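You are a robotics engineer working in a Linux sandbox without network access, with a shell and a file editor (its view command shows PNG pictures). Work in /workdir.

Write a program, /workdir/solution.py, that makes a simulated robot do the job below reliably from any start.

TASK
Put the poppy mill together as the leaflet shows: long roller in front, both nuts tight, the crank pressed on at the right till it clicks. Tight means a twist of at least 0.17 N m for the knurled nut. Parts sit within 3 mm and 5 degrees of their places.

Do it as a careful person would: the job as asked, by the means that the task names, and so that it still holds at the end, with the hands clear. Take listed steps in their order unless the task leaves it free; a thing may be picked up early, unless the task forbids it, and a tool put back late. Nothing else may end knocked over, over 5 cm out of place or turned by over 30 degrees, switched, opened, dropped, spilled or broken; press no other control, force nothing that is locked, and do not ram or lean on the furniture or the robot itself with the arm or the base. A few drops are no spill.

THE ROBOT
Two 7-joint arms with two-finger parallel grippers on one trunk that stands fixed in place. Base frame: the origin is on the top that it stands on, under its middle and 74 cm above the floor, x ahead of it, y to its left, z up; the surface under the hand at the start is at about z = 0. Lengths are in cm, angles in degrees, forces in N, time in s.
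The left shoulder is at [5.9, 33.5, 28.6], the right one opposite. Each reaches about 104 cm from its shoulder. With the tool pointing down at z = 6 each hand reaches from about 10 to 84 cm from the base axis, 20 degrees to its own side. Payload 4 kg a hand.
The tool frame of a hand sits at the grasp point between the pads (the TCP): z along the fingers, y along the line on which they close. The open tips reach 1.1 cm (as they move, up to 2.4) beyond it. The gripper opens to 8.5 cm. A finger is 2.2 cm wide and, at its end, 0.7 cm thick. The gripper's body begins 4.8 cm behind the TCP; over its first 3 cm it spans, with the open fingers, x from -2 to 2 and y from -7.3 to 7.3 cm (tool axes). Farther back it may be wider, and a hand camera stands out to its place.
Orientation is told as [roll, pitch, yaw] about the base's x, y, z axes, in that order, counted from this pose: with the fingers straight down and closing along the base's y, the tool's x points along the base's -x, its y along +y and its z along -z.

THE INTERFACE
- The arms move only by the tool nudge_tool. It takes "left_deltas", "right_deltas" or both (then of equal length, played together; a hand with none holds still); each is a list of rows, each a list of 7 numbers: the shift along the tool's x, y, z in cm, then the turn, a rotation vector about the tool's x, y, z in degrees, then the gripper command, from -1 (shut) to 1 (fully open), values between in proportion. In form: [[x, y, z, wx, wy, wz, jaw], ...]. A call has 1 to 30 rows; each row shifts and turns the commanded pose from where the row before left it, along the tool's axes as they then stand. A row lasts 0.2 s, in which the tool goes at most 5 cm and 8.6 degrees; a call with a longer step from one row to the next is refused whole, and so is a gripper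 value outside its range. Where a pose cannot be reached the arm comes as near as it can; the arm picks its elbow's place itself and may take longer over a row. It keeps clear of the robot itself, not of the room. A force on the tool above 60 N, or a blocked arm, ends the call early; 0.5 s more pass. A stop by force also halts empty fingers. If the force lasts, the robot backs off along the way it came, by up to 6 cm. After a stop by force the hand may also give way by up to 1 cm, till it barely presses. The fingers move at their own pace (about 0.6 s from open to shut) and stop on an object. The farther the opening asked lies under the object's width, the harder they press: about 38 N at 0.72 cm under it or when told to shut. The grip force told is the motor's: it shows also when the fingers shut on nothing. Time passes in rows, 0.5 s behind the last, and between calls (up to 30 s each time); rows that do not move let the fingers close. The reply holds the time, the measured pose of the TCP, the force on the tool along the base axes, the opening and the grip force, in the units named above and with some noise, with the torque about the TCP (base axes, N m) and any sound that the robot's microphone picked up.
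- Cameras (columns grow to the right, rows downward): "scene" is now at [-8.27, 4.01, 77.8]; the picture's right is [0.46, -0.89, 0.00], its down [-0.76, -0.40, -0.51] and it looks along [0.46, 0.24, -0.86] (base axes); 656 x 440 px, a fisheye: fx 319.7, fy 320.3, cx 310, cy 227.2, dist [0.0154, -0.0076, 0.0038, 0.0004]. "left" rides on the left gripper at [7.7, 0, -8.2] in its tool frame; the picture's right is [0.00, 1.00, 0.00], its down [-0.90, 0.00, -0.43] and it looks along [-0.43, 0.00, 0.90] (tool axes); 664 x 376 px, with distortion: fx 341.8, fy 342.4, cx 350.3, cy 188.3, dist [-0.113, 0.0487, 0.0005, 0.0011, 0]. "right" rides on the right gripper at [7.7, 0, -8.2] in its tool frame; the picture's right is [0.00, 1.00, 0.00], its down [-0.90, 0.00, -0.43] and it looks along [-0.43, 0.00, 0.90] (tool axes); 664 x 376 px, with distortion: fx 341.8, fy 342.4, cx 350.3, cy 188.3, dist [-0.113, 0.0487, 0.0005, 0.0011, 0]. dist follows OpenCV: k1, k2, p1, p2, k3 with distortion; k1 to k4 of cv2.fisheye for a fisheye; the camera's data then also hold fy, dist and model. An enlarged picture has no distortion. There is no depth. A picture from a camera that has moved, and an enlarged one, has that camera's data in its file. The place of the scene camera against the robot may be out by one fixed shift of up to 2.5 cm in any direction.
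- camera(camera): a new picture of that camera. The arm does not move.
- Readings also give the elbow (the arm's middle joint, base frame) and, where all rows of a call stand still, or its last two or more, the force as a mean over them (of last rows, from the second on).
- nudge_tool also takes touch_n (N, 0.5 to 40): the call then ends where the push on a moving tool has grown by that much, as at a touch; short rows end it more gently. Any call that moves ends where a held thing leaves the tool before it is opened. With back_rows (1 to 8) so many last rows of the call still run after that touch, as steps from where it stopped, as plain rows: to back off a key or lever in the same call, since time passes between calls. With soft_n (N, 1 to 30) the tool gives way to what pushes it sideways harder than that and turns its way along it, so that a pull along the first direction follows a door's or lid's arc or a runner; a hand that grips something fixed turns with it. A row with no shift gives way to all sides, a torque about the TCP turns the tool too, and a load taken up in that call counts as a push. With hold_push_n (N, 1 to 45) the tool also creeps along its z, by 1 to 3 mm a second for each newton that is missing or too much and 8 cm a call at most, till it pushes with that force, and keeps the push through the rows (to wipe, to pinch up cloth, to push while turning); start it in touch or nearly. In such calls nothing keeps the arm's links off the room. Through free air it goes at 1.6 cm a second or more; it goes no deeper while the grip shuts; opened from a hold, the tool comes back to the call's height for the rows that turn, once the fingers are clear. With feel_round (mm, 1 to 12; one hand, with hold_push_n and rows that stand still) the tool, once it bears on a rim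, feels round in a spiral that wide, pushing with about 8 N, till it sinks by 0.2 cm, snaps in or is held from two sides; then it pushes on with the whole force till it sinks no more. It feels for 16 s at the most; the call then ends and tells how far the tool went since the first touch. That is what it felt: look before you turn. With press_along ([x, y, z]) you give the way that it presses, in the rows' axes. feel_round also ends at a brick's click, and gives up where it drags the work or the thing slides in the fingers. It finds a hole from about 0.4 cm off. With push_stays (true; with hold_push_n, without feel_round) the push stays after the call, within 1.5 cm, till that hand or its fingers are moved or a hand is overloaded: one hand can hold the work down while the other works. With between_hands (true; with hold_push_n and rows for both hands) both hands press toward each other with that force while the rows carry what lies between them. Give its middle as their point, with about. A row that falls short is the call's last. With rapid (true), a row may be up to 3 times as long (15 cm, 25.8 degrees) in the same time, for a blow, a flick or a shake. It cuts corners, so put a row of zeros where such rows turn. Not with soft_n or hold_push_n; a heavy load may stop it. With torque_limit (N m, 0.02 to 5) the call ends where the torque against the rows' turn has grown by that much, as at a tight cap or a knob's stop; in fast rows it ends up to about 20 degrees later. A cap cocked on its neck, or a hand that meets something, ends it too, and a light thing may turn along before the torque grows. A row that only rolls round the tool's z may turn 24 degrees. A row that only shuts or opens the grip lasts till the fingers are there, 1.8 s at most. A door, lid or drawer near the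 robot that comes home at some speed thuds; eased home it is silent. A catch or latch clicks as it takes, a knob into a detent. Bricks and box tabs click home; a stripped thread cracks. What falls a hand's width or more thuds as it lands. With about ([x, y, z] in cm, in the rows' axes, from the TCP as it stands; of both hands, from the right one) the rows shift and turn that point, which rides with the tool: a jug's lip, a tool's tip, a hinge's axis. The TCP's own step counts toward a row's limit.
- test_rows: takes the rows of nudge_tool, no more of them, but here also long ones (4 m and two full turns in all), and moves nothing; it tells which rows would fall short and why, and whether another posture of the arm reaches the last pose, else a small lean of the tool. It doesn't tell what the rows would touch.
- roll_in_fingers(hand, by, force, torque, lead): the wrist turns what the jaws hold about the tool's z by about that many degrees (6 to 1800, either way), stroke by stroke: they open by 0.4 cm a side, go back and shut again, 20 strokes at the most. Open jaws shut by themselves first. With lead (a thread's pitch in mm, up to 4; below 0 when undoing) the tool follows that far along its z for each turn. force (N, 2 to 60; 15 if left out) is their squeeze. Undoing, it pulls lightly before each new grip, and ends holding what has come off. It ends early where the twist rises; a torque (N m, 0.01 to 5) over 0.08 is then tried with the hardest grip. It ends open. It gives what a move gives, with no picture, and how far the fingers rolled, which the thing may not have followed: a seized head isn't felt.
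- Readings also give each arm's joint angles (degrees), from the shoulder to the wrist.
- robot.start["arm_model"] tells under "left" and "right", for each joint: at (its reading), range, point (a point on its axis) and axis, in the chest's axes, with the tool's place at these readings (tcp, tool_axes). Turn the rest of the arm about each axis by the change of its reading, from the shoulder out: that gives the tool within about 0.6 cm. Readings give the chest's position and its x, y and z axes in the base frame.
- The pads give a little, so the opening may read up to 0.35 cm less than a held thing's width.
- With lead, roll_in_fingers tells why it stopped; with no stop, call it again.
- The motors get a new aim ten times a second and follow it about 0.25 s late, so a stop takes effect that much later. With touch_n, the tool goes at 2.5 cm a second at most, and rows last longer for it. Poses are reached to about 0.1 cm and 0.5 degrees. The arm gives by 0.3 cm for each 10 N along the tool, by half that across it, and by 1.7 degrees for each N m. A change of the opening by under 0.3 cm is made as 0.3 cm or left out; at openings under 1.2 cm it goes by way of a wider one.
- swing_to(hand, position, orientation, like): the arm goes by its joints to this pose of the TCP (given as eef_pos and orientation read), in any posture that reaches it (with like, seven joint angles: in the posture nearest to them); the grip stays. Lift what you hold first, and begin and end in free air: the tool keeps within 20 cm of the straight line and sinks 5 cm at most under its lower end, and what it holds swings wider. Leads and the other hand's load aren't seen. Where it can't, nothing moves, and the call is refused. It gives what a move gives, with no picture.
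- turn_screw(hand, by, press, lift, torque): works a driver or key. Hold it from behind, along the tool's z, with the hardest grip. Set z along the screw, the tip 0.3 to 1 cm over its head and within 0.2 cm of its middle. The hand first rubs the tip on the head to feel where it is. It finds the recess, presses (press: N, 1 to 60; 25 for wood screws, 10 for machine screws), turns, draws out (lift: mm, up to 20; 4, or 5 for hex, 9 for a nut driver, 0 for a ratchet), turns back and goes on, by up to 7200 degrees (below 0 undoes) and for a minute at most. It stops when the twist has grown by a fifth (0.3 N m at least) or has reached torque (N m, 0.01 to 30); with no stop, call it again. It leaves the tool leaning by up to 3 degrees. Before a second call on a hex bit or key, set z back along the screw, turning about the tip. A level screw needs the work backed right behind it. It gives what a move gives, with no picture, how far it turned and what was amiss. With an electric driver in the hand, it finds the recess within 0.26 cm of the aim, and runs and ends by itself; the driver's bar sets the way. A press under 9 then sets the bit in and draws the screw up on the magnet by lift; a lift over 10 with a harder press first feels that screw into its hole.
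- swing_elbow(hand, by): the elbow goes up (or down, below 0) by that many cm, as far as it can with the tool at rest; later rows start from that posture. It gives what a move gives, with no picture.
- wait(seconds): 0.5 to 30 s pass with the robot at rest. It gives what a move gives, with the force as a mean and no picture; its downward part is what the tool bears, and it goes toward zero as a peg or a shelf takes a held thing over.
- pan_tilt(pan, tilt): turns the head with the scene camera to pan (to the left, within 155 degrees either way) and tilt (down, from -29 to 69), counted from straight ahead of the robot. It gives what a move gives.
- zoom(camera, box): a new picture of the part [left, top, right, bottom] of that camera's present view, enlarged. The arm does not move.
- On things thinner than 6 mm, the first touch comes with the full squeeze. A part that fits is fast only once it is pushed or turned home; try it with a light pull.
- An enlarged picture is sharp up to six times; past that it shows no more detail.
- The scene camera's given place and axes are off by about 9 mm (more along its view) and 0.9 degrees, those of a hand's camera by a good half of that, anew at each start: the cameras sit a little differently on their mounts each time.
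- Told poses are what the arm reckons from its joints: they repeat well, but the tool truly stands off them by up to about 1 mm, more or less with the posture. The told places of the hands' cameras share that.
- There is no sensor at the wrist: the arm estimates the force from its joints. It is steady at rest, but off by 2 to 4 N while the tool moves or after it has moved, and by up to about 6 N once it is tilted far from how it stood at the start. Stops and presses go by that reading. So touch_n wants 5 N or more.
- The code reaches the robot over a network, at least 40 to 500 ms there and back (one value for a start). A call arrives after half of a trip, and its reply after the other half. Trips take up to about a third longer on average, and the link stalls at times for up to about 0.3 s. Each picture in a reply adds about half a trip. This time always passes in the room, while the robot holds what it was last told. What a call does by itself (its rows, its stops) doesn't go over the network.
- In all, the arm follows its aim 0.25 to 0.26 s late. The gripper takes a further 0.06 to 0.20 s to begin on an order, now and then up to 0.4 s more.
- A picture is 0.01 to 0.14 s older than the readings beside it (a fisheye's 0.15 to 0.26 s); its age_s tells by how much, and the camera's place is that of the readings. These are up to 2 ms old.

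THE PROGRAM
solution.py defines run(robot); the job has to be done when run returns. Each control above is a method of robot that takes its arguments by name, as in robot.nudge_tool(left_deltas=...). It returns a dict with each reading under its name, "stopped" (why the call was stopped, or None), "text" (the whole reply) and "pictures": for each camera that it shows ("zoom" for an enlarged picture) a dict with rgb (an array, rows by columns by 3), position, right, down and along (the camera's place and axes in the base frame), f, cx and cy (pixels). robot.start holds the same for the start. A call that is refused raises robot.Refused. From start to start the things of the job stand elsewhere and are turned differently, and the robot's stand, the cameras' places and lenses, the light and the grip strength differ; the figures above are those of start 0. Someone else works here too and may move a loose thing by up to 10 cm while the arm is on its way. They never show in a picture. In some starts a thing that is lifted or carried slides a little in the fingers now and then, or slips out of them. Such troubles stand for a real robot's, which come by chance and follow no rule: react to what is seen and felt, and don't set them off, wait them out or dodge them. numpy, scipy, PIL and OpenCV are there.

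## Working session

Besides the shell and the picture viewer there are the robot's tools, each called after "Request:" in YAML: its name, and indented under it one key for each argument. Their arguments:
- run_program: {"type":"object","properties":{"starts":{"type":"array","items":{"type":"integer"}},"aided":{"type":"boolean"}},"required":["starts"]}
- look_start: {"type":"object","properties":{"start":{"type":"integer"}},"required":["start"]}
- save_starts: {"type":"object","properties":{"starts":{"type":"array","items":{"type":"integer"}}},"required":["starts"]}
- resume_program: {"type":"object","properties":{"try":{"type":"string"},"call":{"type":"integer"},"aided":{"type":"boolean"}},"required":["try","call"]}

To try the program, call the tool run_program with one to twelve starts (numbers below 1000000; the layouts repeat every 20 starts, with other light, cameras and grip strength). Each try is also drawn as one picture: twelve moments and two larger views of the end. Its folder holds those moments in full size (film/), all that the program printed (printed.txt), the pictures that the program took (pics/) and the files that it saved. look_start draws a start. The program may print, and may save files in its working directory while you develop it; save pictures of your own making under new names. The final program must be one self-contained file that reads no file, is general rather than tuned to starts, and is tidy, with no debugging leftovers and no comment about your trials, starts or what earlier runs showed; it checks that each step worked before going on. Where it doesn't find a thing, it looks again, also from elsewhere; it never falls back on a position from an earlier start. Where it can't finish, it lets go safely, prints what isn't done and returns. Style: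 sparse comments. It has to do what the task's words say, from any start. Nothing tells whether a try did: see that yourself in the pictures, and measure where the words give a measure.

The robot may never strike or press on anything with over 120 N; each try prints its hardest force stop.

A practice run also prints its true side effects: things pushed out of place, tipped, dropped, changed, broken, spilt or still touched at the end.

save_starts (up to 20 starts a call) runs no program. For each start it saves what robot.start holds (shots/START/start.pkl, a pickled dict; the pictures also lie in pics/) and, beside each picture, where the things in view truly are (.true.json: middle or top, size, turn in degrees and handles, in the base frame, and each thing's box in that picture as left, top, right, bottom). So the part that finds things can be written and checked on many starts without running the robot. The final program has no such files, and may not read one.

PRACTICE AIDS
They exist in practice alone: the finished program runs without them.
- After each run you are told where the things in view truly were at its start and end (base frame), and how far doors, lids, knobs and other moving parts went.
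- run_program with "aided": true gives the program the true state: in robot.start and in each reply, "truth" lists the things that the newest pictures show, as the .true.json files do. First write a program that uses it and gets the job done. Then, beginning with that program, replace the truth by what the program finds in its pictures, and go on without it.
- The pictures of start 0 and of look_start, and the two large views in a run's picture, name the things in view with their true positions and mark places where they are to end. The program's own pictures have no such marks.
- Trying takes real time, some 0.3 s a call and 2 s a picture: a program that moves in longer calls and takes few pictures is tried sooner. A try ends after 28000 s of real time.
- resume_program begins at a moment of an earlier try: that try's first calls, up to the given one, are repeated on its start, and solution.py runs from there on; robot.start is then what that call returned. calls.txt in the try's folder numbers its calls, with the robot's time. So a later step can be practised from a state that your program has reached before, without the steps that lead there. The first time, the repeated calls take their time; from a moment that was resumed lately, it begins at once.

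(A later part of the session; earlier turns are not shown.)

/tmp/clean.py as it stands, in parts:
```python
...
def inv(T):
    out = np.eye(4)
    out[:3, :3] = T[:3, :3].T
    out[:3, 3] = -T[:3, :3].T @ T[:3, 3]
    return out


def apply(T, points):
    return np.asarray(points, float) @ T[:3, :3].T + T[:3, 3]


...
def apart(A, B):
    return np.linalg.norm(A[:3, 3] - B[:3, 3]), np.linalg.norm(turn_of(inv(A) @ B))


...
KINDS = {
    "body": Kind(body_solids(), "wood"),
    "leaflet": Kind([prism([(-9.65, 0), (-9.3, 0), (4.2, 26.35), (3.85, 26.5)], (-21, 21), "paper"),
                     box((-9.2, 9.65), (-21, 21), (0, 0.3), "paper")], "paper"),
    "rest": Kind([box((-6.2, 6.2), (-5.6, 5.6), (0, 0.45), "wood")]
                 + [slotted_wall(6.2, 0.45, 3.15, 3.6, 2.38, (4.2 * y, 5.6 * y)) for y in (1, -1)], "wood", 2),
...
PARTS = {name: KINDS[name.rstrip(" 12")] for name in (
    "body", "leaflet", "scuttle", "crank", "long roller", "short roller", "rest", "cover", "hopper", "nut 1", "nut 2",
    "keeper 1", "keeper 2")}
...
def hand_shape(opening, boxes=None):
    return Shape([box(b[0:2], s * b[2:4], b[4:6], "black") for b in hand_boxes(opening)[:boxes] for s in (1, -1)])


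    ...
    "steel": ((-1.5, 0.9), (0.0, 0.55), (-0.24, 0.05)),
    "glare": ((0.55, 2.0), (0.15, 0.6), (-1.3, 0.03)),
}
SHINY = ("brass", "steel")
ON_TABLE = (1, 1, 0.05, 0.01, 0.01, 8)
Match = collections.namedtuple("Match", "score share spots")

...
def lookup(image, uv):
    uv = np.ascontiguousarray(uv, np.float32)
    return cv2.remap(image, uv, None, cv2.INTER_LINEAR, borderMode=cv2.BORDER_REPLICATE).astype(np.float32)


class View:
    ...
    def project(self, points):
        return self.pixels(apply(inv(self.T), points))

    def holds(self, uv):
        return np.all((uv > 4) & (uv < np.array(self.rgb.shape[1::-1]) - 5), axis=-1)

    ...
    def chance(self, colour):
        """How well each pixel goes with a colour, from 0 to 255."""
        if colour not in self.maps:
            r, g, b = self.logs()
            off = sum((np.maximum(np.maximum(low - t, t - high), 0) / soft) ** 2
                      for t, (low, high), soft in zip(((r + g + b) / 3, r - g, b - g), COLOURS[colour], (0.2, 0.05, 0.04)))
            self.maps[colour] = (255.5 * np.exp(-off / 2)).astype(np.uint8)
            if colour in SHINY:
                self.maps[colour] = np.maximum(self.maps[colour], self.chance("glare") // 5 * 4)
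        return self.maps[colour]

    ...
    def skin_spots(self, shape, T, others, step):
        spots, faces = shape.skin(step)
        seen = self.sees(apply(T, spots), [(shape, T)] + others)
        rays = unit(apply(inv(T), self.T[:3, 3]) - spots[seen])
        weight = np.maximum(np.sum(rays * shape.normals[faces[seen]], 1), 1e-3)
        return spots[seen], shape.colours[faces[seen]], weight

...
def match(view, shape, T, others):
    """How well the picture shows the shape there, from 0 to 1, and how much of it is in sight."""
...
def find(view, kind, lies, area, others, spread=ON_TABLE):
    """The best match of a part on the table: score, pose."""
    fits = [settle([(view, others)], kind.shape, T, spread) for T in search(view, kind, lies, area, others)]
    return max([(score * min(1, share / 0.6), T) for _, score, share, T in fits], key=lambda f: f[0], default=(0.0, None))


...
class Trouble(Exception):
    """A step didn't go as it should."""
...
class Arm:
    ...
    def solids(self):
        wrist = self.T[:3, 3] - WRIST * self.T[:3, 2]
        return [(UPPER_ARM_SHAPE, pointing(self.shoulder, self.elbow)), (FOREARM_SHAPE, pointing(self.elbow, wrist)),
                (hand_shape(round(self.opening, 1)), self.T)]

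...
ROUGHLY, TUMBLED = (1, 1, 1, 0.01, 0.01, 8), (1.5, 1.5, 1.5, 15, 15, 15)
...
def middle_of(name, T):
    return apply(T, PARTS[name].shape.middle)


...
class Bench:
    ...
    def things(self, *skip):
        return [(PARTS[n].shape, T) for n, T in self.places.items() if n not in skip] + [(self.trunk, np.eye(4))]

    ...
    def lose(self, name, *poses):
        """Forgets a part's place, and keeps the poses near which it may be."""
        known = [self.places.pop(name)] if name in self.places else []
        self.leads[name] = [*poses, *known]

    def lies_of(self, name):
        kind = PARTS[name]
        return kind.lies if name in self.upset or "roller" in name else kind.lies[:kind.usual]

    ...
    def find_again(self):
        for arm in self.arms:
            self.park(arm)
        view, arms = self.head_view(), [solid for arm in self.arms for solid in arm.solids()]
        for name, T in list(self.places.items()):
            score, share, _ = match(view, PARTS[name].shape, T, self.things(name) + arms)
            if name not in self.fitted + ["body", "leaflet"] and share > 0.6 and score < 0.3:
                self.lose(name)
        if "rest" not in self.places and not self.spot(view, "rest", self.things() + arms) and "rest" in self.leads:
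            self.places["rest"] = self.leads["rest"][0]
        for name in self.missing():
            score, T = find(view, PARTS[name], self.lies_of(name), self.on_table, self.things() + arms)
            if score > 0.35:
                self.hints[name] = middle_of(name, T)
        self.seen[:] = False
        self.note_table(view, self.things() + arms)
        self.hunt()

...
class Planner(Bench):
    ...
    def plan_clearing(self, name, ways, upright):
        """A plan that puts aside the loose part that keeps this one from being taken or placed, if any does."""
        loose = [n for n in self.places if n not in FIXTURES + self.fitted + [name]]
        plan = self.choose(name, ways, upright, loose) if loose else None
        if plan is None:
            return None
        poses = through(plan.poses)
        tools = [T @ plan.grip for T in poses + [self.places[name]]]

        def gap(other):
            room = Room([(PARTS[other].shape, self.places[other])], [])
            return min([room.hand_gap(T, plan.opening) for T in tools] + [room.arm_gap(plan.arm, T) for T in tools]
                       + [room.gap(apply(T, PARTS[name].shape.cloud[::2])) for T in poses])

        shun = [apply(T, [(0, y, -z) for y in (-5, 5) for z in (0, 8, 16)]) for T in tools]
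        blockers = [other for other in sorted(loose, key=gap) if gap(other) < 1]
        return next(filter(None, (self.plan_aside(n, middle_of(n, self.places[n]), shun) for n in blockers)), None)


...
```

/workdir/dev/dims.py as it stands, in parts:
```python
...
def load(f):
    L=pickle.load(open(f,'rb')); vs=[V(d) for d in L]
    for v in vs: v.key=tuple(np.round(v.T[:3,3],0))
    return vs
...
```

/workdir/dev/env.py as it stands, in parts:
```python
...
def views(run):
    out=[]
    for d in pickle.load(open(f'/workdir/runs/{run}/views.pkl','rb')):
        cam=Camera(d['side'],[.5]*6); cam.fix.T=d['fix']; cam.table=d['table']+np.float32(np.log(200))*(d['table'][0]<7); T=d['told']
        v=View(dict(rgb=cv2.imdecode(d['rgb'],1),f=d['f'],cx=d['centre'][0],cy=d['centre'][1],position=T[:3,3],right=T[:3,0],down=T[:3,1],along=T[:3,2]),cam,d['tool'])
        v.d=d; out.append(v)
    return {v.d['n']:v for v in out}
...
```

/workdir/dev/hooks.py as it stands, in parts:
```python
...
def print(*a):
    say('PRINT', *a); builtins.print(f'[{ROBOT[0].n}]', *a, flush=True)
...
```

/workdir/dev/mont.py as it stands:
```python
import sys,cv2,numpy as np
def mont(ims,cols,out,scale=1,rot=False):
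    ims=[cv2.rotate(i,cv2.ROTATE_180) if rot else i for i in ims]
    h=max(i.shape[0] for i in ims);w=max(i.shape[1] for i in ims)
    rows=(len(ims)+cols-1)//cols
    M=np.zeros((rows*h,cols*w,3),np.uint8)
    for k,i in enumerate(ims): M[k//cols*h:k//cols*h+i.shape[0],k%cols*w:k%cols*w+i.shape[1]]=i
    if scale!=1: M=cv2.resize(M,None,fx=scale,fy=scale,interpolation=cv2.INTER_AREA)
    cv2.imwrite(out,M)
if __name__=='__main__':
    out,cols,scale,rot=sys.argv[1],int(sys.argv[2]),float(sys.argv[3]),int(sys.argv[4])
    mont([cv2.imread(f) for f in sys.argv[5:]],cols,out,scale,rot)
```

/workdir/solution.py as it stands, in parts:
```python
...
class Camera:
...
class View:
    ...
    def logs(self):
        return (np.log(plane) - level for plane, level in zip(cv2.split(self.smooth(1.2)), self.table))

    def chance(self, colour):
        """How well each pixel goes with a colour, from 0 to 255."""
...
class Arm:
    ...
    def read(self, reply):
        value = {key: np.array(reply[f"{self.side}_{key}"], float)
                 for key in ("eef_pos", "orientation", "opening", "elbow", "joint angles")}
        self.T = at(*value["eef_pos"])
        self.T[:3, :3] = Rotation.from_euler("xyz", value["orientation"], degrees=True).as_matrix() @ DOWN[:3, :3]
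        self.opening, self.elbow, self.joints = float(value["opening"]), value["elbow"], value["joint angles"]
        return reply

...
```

View /tmp/m818.png

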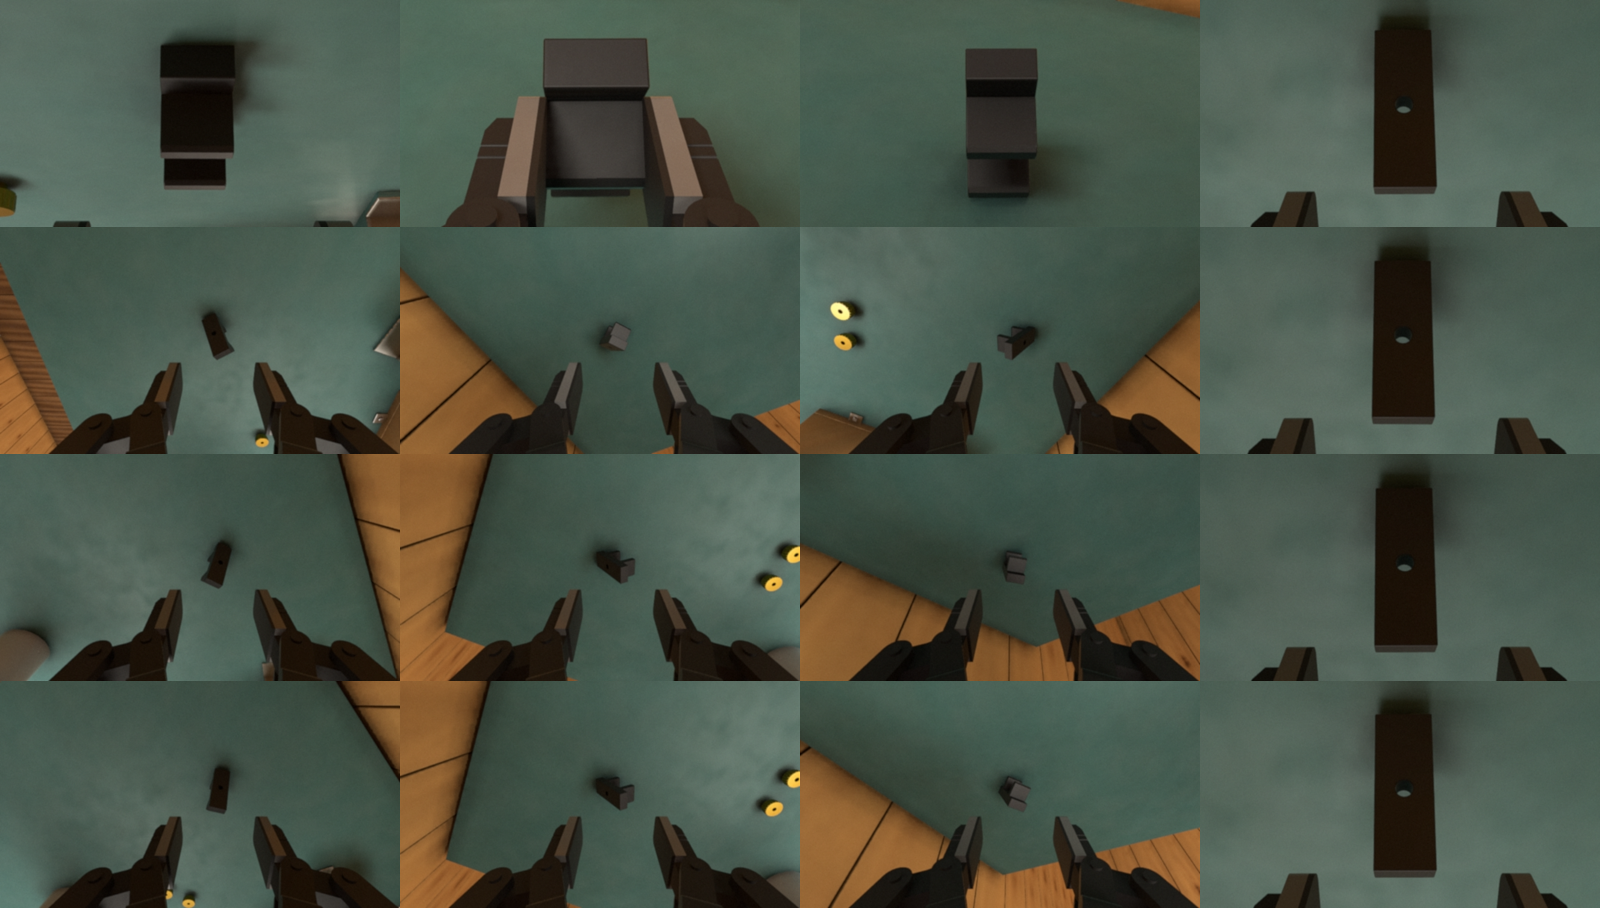

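```bash
cd /workdir; cat > /tmp/k.py <<'E'
exec(open('/workdir/solution.py').read())
import json
from PIL import Image
cam=Camera('left',[.5]*6)
for n in (266,282,302,289,313,336):
    p=json.load(open(f'runs/056_start818/pics/{n}_zoom.json')); p['rgb']=np.array(Image.open(f'runs/056_start818/pics/{n}_zoom.png').convert('RGB'))
    v=View(p,cam); r,g,b=v.logs(); dark=(r+g+b)/3<-0.9; dark[300:]=False
    print(n,'table',np.exp(v.table)/200-12,'dark rgb',np.median(p['rgb'][dark],0),'b,r,bl',[np.percentile(t[dark],[10,50,90]).round(2) for t in ((r+g+b)/3,r-g,b-g)],'chance',np.median(v.chance('black')[dark]))
E
python3 /tmp/k.py; ls runs/*/views.pkl | wc -l
```

```text
266 table [ 85.99997 106.00001  94.00003] dark rgb [16. 12.  6.] b,r,bl [array([-1.67, -1.54, -1.25]), array([0.25, 0.35, 0.44]), array([-0.18, -0.14, -0.07])] chance 231.0
282 table [68.99997 90.00001 77.00002] dark rgb [15. 12. 10.] b,r,bl [array([-1.48, -1.29, -1.01]), array([0.07, 0.28, 0.39]), array([-0.01,  0.03,  0.05])] chance 255.0
302 table [75.00004 95.00004 82.99996] dark rgb [29. 20.  9.] b,r,bl [array([-1.22, -1.14, -0.97]), array([0.36, 0.46, 0.51]), array([-0.33, -0.25, -0.14])] chance 1.0
289 table [ 85.00004 102.99996  91.99997] dark rgb [29. 19.  8.] b,r,bl [array([-1.32, -1.26, -1.22]), array([0.32, 0.45, 0.49]), array([-0.37, -0.31, -0.25])] chance 0.0
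313 table [81.00004 97.99996 87.00002] dark rgb [28. 18.  8.] b,r,bl [array([-1.31, -1.26, -1.21]), array([0.31, 0.45, 0.49]), array([-0.36, -0.31, -0.24])] chance 0.0
336 table [75.99997 91.99997 81.99997] dark rgb [25. 16.  7.] b,r,bl [array([-1.32, -1.26, -1.22]), array([0.29, 0.45, 0.49]), array([-0.35, -0.3 , -0.24])] chance 0.0
123
```

```bash
cd /workdir; ls -t dev | head -30 | tr '\n' ' '; cat dev/env.py; for f in $(ls -t dev/*.py | head -16); do echo "## $f $(wc -l < $f)"; head -5 $f | cut -c1-170; done
```

```text
clean_056.py sim.py sim2.py m9.py main.py env.py hooks.py sim3.py m8.py layouts.pkl lay.py tidy.py m7.py m6.py m5.py m4.py m2.py m3.py m1.py h3.py h2.py h1.py k2.py k1.py x4.py n2.py n1.py p3.py p2.py p1.py import sys,glob,pickle,json,time
sys.path.insert(0,'/workdir/dev')
from mont import mont
for _f in sorted(glob.glob('/workdir/src/[a-z]_*.py')): exec(compile(open(_f).read(),_f,'exec'))
np.set_printoptions(precision=2,suppress=True,linewidth=200)
def draw(view,objs,im=None,col=(255,255,0),step=.1):
    if im is None: im=np.ascontiguousarray(view.rgb[:,:,::-1]).copy()
    for k,(sh,T) in enumerate(objs):
        P,_=view.edge_spots(sh,T,objs[:k]+objs[k+1:],step)
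        for u in view.project(apply(T,P)): im[int(round(u[1])),int(round(u[0]))]=col
    return im
def yaw(T): return np.degrees(np.arctan2(T[1,0],T[0,0]))
def views(run):
    out=[]
    for d in pickle.load(open(f'/workdir/runs/{run}/views.pkl','rb')):
        cam=Camera(d['side'],[.5]*6); cam.fix.T=d['fix']; cam.table=d['table']+np.float32(np.log(200))*(d['table'][0]<7); T=d['told']
        v=View(dict(rgb=cv2.imdecode(d['rgb'],1),f=d['f'],cx=d['centre'][0],cy=d['centre'][1],position=T[:3,3],right=T[:3,0],down=T[:3,1],along=T[:3,2]),cam,d['tool'])
        v.d=d; out.append(v)
    return {v.d['n']:v for v in out}
def six(T): return np.r_[T[:3,3],turn_of(T)]
def big(view,objs,box=None,k=3,step=.05,hiders=()):
    im=cv2.resize(np.ascontiguousarray(view.rgb[:,:,::-1]),None,fx=k,fy=k,interpolation=cv2.INTER_CUBIC)
    for sh,T in objs:
        P,_=view.edge_spots(sh,T,list(hiders),step)
        for u in (view.project(apply(T,P))+.5)*k-.5: im[int(round(u[1])),int(round(u[0]))]=(255,255,0)
    im=im[::-1,::-1]
    if box: im=im[box[1]*k:box[3]*k,box[0]*k:box[2]*k]
    return np.ascontiguousarray(im)
class Fake:
    Refused=RuntimeError
    def __init__(s,start): s.start=start
    def test_rows(s,**k): return {}
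def load(run,n):
    d,arms,head=pickle.load(open(f'/workdir/runs/{run}/state{n}.pkl','rb'))
    job=Job(Fake(pickle.load(open(f'/workdir/runs/{run}/start.pkl','rb')))); job.__dict__.update(d); job.upset=d.get('handled',job.upset)
    job.head.fix.T,job.head.table=head['T'],head['table']
    for a,s in zip(job.arms,arms):
        c=s.pop('camera'); a.__dict__.update(s); a.camera.fix.T,a.camera.table=c['T'],c['table']
    return job
def ways_of(job,step): return [Way(w.cost,[job.places[step.anchor]@T for T in w.poses]) for w in step.ways]
## dev/clean_056.py 1976
"""Puts the poppy mill together. Lengths are in cm, angles in degrees, poses are 4 x 4 matrices."""
import collections
import contextlib
import functools
import itertools
## dev/sim.py 58
exec(open('/workdir/dev/env.py').read())
import os,builtins
STATES={0:('018_start0',141),1:('020_start1',54),2:('020_start2',47),3:('020_start3',47),4:('020_start4',46),5:('020_start5',49)}
for run in glob.glob('/workdir/runs/02[45]_*'):
    STATES[int(run.split('start')[-1])]=(os.path.basename(run),max(int(f.split('state')[-1][:-4]) for f in glob.glob(run+'/state*.pkl')))
## dev/sim2.py 36
exec(open('/workdir/dev/sim.py').read())
import signal
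# one part dropped in a random lie at a random spot
class TO(Exception): pass
def alarm(*a): raise TO
## dev/m9.py 8
exec(open('/workdir/dev/sim2.py').read())
job,step,name,k,li,p=case(219)
kind=PARTS[name]; ways=ways_of(job,step)
for dz in (0.05,0,-.03,-.06,-.1,-.15):
    job.places[name]=at(48,24,dz)@kind.lies[2]
## dev/main.py 74


def _wrap(cls, name, before=None, after=None):
    f = getattr(cls, name)
    def g(self, *a, **k):
## dev/env.py 40
import sys,glob,pickle,json,time
sys.path.insert(0,'/workdir/dev')
from mont import mont
for _f in sorted(glob.glob('/workdir/src/[a-z]_*.py')): exec(compile(open(_f).read(),_f,'exec'))
np.set_printoptions(precision=2,suppress=True,linewidth=200)
## dev/hooks.py 93


# ================= development hooks
import pickle, time, os
np.set_printoptions(precision=2, suppress=True, linewidth=200)
## dev/sim3.py 41
exec(open('/workdir/dev/sim.py').read())
import signal
class TO(BaseException): pass
def alarm(*a): raise TO
signal.signal(signal.SIGALRM,alarm)
## dev/m8.py 16
exec(open('/workdir/dev/sim3.py').read())
_travel=Bench.travel
def travel(s,arm,goal):
    r=_travel(s,arm,goal)
    if not r:
## dev/lay.py 14
exec(open('/workdir/dev/env.py').read())
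import os
R={}
for run in sorted(glob.glob('/workdir/runs/04[0135]_*'))+sorted(glob.glob('/workdir/runs/039_*')):
    fs=glob.glob(run+'/state*.pkl')
## dev/tidy.py 28
import ast, re, collections
src = open('/tmp/clean.py').read(); tree = ast.parse(src)
words = collections.Counter(re.findall(r'[A-Za-z_]\w*', src))
defs = []
for n in ast.walk(tree):
## dev/m7.py 14
exec(open('/workdir/dev/env.py').read())
import re
for run in sys.argv[1:]:
    s=open(f'/workdir/runs/{run}/say.txt').read(); V=views(run); seg=s.split('STEP cover')[1]
    print(run, re.findall(r'CHECK hopper (.*)',s)[-1])
## dev/m6.py 20
exec(open('/workdir/dev/env.py').read())
import re,os
for d in sorted(glob.glob('/workdir/runs/0[234]*')):
    run=d.split('/')[-1]
    st=glob.glob(d+'/state*.pkl')
## dev/m5.py 2
exec(open('/workdir/dev/env.py').read())
job=load('043_start511',91); print(job.walls, job.arms[0].shoulder, six(job.places['body']),six(job.places['leaflet']))
## dev/m4.py 15
exec(open('/workdir/dev/env.py').read())
print(pose(turn=(94.25,53.73,-88.9))[2], rot_y(87.6)[2], rot_y(92.5)[2])
for name in ('scuttle','keeper','nut','crank','hopper','cover'):
    k=KINDS[name]; sh=k.shape; V=sh.verts; t=sh.tris
    vol=np.einsum('ij,ij->i',V[t[:,0]],np.cross(V[t[:,1]],V[t[:,2]]))/6; com=(vol[:,None]*V[t].sum(1)/4).sum(0)/vol.sum()
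## dev/m2.py 16
exec(open('/workdir/dev/env.py').read())
job=load('041_start515',321)
V=views('041_start515'); job.places=dict(V[346].d['places'])
step=STEPS[8]; ways=ways_of(job,step); name='hopper'
plan=job.plan_regrasp(name,ways,False); arm=plan.arm
```

```bash
cd /workdir; export OMP_NUM_THREADS=1 OPENBLAS_NUM_THREADS=1; cat > dev/t1.py <<'E'
exec(open('/workdir/dev/env.py').read())
import os
part=int(sys.argv[1]); out=[]
runs=[r.split('/')[-2] for r in sorted(glob.glob('/workdir/runs/0[2-5]*/views.pkl'))][part::2]
for run in runs:
    try: V=views(run)
    except Exception as e: continue
    for n,v in V.items():
        if v.tool is None: continue
        d=v.d; P=dict(d['places'])
        if d.get('held'): P[d['held']]=v.tool@d['hold']
        hand=[(hand_shape(round(max(d['opening']-.25*bool(d.get('held')),0),1),6),v.tool)]
        for name,T in P.items():
            if name in ('leaflet','rest'): continue
            sh=PARTS[name].shape; c=v.project(middle_of(name,T)[None])
            q=apply(inv(v.T),middle_of(name,T))
            if not v.holds(c)[0] or q[2]>36 or q[2]<3: continue
            others=[(PARTS[o].shape,Q) for o,Q in P.items() if o!=name]+hand
            m=match(v,sh,T,others)
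            if m.share<.4: continue
            S,col,w=v.skin_spots(sh,T,others,sh.radius/12); uv=v.project(apply(T,S))[None]
            tint=sum(np.sum((w*lookup(v.chance(k),uv)[0])[col==k]) for k in set(col))/w.sum()/255
            r,g,b=(lookup(np.float32(p),uv)[0] for p in v.logs())
            k=np.random.choice(len(w),40,p=w/w.sum())
            out.append((run,n,name,m.score/max(tint,1e-6),tint,col[k],np.c_[(r+g+b)/3,r-g,b-g][k]))
        v.maps.clear()
pickle.dump(out,open(f'/tmp/tint{part}.pkl','wb'))
E
(python3 dev/t1.py 0 & python3 dev/t1.py 1; wait) 2>&1 | tail -5; ls -la /tmp/tint*
```

```text
-rw-r--r-- 1 agent agent 7720992 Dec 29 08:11 /tmp/tint0.pkl
-rw-r--r-- 1 agent agent 7653520 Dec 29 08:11 /tmp/tint1.pkl
```

```bash
cd /workdir; cat > dev/t2.py <<'E'
import pickle,numpy as np,collections
R=pickle.load(open('/tmp/tint0.pkl','rb'))+pickle.load(open('/tmp/tint1.pkl','rb'))
np.set_printoptions(precision=2,suppress=True,linewidth=200)
by=collections.defaultdict(list)
for r in R:
    if r[3]>0.6 and r[4]>0: by[r[2].rstrip(' 12')].append(r)
for k,v in by.items():
    t=np.array([r[4] for r in v]); print(k,len(v),'tint pct 0.5/2/10/50',np.percentile(t,[.5,2,10,50]))
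    for r in sorted(v,key=lambda r:r[4])[:4]:
        print('     ',r[0],r[1],f'edges {r[3]:.2f} tint {r[4]:.2f}',np.median(r[6],0))
E
python3 dev/t2.py
```

```text
long roller 598 tint pct 0.5/2/10/50 [0.83 0.84 0.88 0.97]
      033_start301 97 edges 0.68 tint 0.81 [-0.01  0.32 -0.05]
      043_start512 93 edges 0.70 tint 0.81 [-0.06  0.35 -0.04]
      034_start307 99 edges 0.71 tint 0.82 [-0.25  0.37 -0.08]
      045_start531 258 edges 0.77 tint 0.83 [-0.04  0.31 -0.03]
short roller 623 tint pct 0.5/2/10/50 [0.67 0.79 0.89 0.97]
      053_start705 152 edges 0.66 tint 0.56 [-0.7   0.4  -0.14]
      041_start505 117 edges 0.67 tint 0.62 [-0.58  0.41 -0.13]
      025_start17 24 edges 0.61 tint 0.62 [-0.28  0.44 -0.11]
      036_start317 132 edges 0.70 tint 0.67 [-0.59  0.43 -0.16]
keeper 993 tint pct 0.5/2/10/50 [0.55 0.61 0.77 0.91]
      043_start512 175 edges 0.67 tint 0.53 [-1.23  0.5  -0.13]
      036_start318 230 edges 0.68 tint 0.53 [-0.98  0.48 -0.19]
      040_start507 188 edges 0.68 tint 0.54 [-1.3   0.49 -0.14]
      043_start512 172 edges 0.62 tint 0.54 [-1.26  0.5  -0.11]
body 876 tint pct 0.5/2/10/50 [0.69 0.82 0.89 0.94]
      033_start301 118 edges 0.85 tint 0.62 [ 0.16  0.48 -0.27]
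      033_start301 112 edges 0.82 tint 0.64 [-0.04  0.44 -0.24]
      033_start301 139 edges 0.88 tint 0.66 [-0.07  0.5  -0.31]
      043_start510 92 edges 0.73 tint 0.67 [-0.16  0.47 -0.3 ]
cover 415 tint pct 0.5/2/10/50 [0.9  0.93 0.96 0.99]
      033_start304 250 edges 0.70 tint 0.78 [ 0.5   0.4  -0.28]
      041_start504 105 edges 0.74 tint 0.88 [ 0.68  0.5  -0.25]
      033_start301 152 edges 0.63 tint 0.90 [ 0.24  0.45 -0.32]
      033_start301 314 edges 0.62 tint 0.91 [ 0.26  0.45 -0.32]
scuttle 297 tint pct 0.5/2/10/50 [0.82 0.87 0.92 0.97]
      034_start307 52 edges 0.65 tint 0.78 [-1.45  0.75 -0.25]
      053_start307 52 edges 0.67 tint 0.80 [-1.37  0.66 -0.25]
      036_start315 48 edges 0.76 tint 0.85 [-1.13  0.7  -0.32]
      053_start705 60 edges 0.68 tint 0.86 [-0.86  0.64 -0.19]
hopper 382 tint pct 0.5/2/10/50 [0.53 0.69 0.77 0.91]
      041_start515 138 edges 0.79 tint 0.38 [-0.44  0.5  -0.32]
      040_start415 246 edges 0.83 tint 0.42 [-0.48  0.37 -0.21]
      020_start5 318 edges 0.75 tint 0.54 [-0.14  0.51 -0.26]
      043_start512 298 edges 0.80 tint 0.65 [-0.48  0.41 -0.14]
nut 735 tint pct 0.5/2/10/50 [0.67 0.73 0.8  0.92]
      031_start205 279 edges 0.77 tint 0.55 [ 0.3   0.21 -0.13]
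      040_start417 212 edges 0.84 tint 0.63 [0.65 0.28 0.02]
      038_start402 131 edges 0.66 tint 0.66 [0.46 0.32 0.01]
      039_start410 245 edges 0.64 tint 0.67 [ 0.39  0.29 -0.03]
crank 200 tint pct 0.5/2/10/50 [0.71 0.74 0.79 0.88]
      033_start306 313 edges 0.76 tint 0.69 [-0.66  1.15 -0.13]
      038_start402 334 edges 0.69 tint 0.71 [-0.63  0.71 -0.2 ]
      033_start306 320 edges 0.78 tint 0.71 [-0.71  1.21 -0.16]
      043_start510 359 edges 0.73 tint 0.72 [-0.59  0.62 -0.29]
```

```bash
cd /workdir; cp -r src dev/src_bak_056; python3 - <<'E'
def sub(p,a,b):
    s=open(p).read(); assert s.count(a)==1,(a,s.count(a)); open(p,'w').write(s.replace(a,b))
sub('src/c_vision.py','''(-1.3, 0.03)),
}
SHINY = ("brass", "steel")
''','''(-1.3, 0.03)),
    "mirrored wood": ((-1.8, -0.95), (0.3, 0.54), (-0.37, -0.1)),
}
SHEEN = {"brass": "glare", "steel": "glare", "black": "mirrored wood"}
''')
sub('src/c_vision.py','''            if colour in SHINY:
                self.maps[colour] = np.maximum(self.maps[colour], self.chance("glare") // 5 * 4)
''','''            if colour in SHEEN:
                self.maps[colour] = np.maximum(self.maps[colour], self.chance(SHEEN[colour]) // 5 * 4)
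''')
sub('src/e_bench.py','''    def lies_of(self, name):''','''    def miss(self, arm, name, why):
        """Gives up a grasp. If the part's place was known from close by, the next one had better come from elsewhere."""
        if name in self.trusted:
            arm.failed.append(arm.T)
        self.lose(name)
        raise Trouble(why)

    def lies_of(self, name):''')
sub('src/e_bench.py','''            self.lose(name)
            raise Trouble(f"the {name} isn't where it was")
''','''            self.miss(arm, name, f"the {name} isn't seen where it was")
''')
sub('src/f_handle.py','''            self.lose(name)
            raise Trouble(f"the fingers met something on their way to the {name}")
''','''            self.miss(arm, name, f"the fingers met something on their way to the {name}")
''')
sub('src/f_handle.py','''            self.lose(name)
            raise Trouble(f"the fingers didn't close on the {name}")
''','''            self.miss(arm, name, f"the fingers didn't close on the {name}")
''')
sub('src/f_handle.py','''        if plan is None:
            self.lose(name)
            raise Trouble(f"neither''','''        if plan is None:
            for arm in self.arms:
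                arm.failed.clear()
            self.lose(name)
            raise Trouble(f"neither''')
E
diff -r dev/src_bak_056 src | grep '^[<>]' | wc -l
export OMP_NUM_THREADS=1 OPENBLAS_NUM_THREADS=1; cat > dev/t3.py <<'E'
exec(open('/workdir/dev/env.py').read())
part=int(sys.argv[1])
runs=[r.split('/')[-2] for r in sorted(glob.glob('/workdir/runs/0[345]*/views.pkl'))][part::2]
for run in runs:
    V=views(run); n0=min(V); v=V[n0]
    if v.tool is not None or n0>12: continue
    job=load(run,min(int(f.split('state')[-1][:-4]) for f in glob.glob(f'/workdir/runs/{run}/state*.pkl')))
    v.camera.fix.T=job.head.fix.T; arms=[]
    for a,(T,e,o) in zip(job.arms,v.d['arms']): a.T,a.elbow,a.opening=T,e,o; arms+=a.solids()
    res=[]
    for sheen in (False,True):
        SHEEN.pop('black',None)
        if sheen: SHEEN['black']='mirrored wood'
        v.maps.pop('black',None); others=job.things('keeper 1','keeper 2')+arms; r=[]
        for k in range(3):
            s,T=find(v,KINDS['keeper'],KINDS['keeper'].lies[:1],job.on_table,others,ROUGHLY)
            if T is None: r.append('none'); break
            d=min(apart(T,job.places[q])[0] for q in ('keeper 1','keeper 2') if q in job.places)
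            r.append(f"{s:.2f}{'' if d<1.5 else '!'}"); others=others+[(KINDS['keeper'].shape,T)]
        res.append(' '.join(r))
    print(run,' -> '.join(res),flush=True)
E
(timeout 560 python3 dev/t3.py 0 > /tmp/t3a.txt 2>&1 & timeout 560 python3 dev/t3.py 1 > /tmp/t3b.txt 2>&1; wait); cat /tmp/t3a.txt /tmp/t3b.txt | sort | cut -c5- | paste - - | column -t -s$'\t'; sed -i 's#/workdir/solution.py#/tmp/clean.py#' /tmp/k.py; cat src/*.py > /tmp/clean.py; python3 /tmp/k.py | sed 's/table.*chance//'
```

```text
25
266  231.0
282  255.0
302  204.0
289  204.0
313  204.0
336  204.0bash: column: command not found
```

```bash
cd /workdir; cat /tmp/t3a.txt /tmp/t3b.txt | sort | sed 's/_start/ /' | paste - -; diff -r dev/src_bak_056 src
```

```text
                     ~~~^^^	    V=views(run); n0=min(V); v=V[n0]
  File "/workdir/dev/t3.py", line 5, in <module>	032 217 0.87 0.86 0.28! -> 0.87 0.86 0.28!
032 219 0.92 0.87 0.27! -> 0.92 0.87 0.32!	034 311 0.90 0.84 0.29! -> 0.90 0.84 0.29!
038 404 0.88 0.85 0.27! -> 0.88 0.85 0.27!	039 414 0.96 0.80 0.30! -> 0.96 0.80 0.30!
040 507 0.90 0.84 0.31! -> 0.90 0.84 0.31!	041 500 0.86 0.81 0.24! -> 0.86 0.81 0.24!
041 515 0.87 0.86 0.39! -> 0.87 0.86 0.39!	043 508 0.87 0.87 0.86! -> 0.87 0.87 0.86!
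045 516 0.85 0.83 0.34 -> 0.85 0.83 0.34	045 535 0.88 0.88 0.34! -> 0.88 0.88 0.34!
053 703 0.93 0.84 0.25! -> 0.93 0.84 0.25!	Traceback (most recent call last):
ValueError: min() iterable argument is empty	
diff -r dev/src_bak_056/c_vision.py src/c_vision.py
16a17
>     "mirrored wood": ((-1.8, -0.95), (0.3, 0.54), (-0.37, -0.1)),
18c19
< SHINY = ("brass", "steel")
---
> SHEEN = {"brass": "glare", "steel": "glare", "black": "mirrored wood"}
96,97c97,98
<             if colour in SHINY:
<                 self.maps[colour] = np.maximum(self.maps[colour], self.chance("glare") // 5 * 4)
---
>             if colour in SHEEN:
>                 self.maps[colour] = np.maximum(self.maps[colour], self.chance(SHEEN[colour]) // 5 * 4)
diff -r dev/src_bak_056/e_bench.py src/e_bench.py
295a296,302
>     def miss(self, arm, name, why):
>         """Gives up a grasp. If the part's place was known from close by, the next one had better come from elsewhere."""
>         if name in self.trusted:
>             arm.failed.append(arm.T)
>         self.lose(name)
>         raise Trouble(why)
> 
393,394c400
<             self.lose(name)
<             raise Trouble(f"the {name} isn't where it was")
---
>             self.miss(arm, name, f"the {name} isn't seen where it was")
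diff -r dev/src_bak_056/f_handle.py src/f_handle.py
238,239c238
<             self.lose(name)
<             raise Trouble(f"the fingers met something on their way to the {name}")
---
>             self.miss(arm, name, f"the fingers met something on their way to the {name}")
243,244c242
<             self.lose(name)
<             raise Trouble(f"the fingers didn't close on the {name}")
---
>             self.miss(arm, name, f"the fingers didn't close on the {name}")
332a331,332
>             for arm in self.arms:
>                 arm.failed.clear()
```

```bash
cd /workdir; ls; cat src/*.py > /tmp/clean.py; python3 dev/tidy.py; wc -l /tmp/clean.py; diff /tmp/clean.py solution.py
```

```text
dev
pics
runs
shots
solution.py
src
start0
once ['run']
attrs never read set()
undefined error
undefined trouble
1984 lines; longest [(126, 1851), (127, 590), (127, 1302), (128, 1491), (129, 313), (129, 314), (129, 341), (131, 1492), (133, 1562), (135, 870), (136, 1854), (141, 755)]
["# The body's frame lies on the table under its middle: x to its back, y to its left.", "# Brightness, redness and blueness against the table's, as logarithms: least and most.", '    # moving about', '    # finding things', 'ON_RIM = {"cover": (7.55, 8.1)}  # the openings with one finger, or both, on the rim instead of the lip', "            # Its play and the hopper's would add up, so it is centred on the body once its lip is in.", '        # The grip bears a harder push across the fingers than along them.']
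1983 /tmp/clean.py
404d403
<     "mirrored wood": ((-1.8, -0.95), (0.3, 0.54), (-0.37, -0.1)),
406c405
< SHEEN = {"brass": "glare", "steel": "glare", "black": "mirrored wood"}
---
> SHINY = ("brass", "steel")
484,485c483,484
<             if colour in SHEEN:
<                 self.maps[colour] = np.maximum(self.maps[colour], self.chance(SHEEN[colour]) // 5 * 4)
---
>             if colour in SHINY:
>                 self.maps[colour] = np.maximum(self.maps[colour], self.chance("glare") // 5 * 4)
1279,1285d1277
<     def miss(self, arm, name, why):
<         """Gives up a grasp. If the part's place was known from close by, the next one had better come from elsewhere."""
<         if name in self.trusted:
<             arm.failed.append(arm.T)
<         self.lose(name)
<         raise Trouble(why)
< 
1383c1375,1376
<             self.miss(arm, name, f"the {name} isn't seen where it was")
---
>             self.lose(name)
>             raise Trouble(f"the {name} isn't where it was")
1622c1615,1616
<             self.miss(arm, name, f"the fingers met something on their way to the {name}")
---
>             self.lose(name)
>             raise Trouble(f"the fingers met something on their way to the {name}")
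1626c1620,1621
<             self.miss(arm, name, f"the fingers didn't close on the {name}")
---
>             self.lose(name)
>             raise Trouble(f"the fingers didn't close on the {name}")
1715,1716d1709
<             for arm in self.arms:
<                 arm.failed.clear()
```

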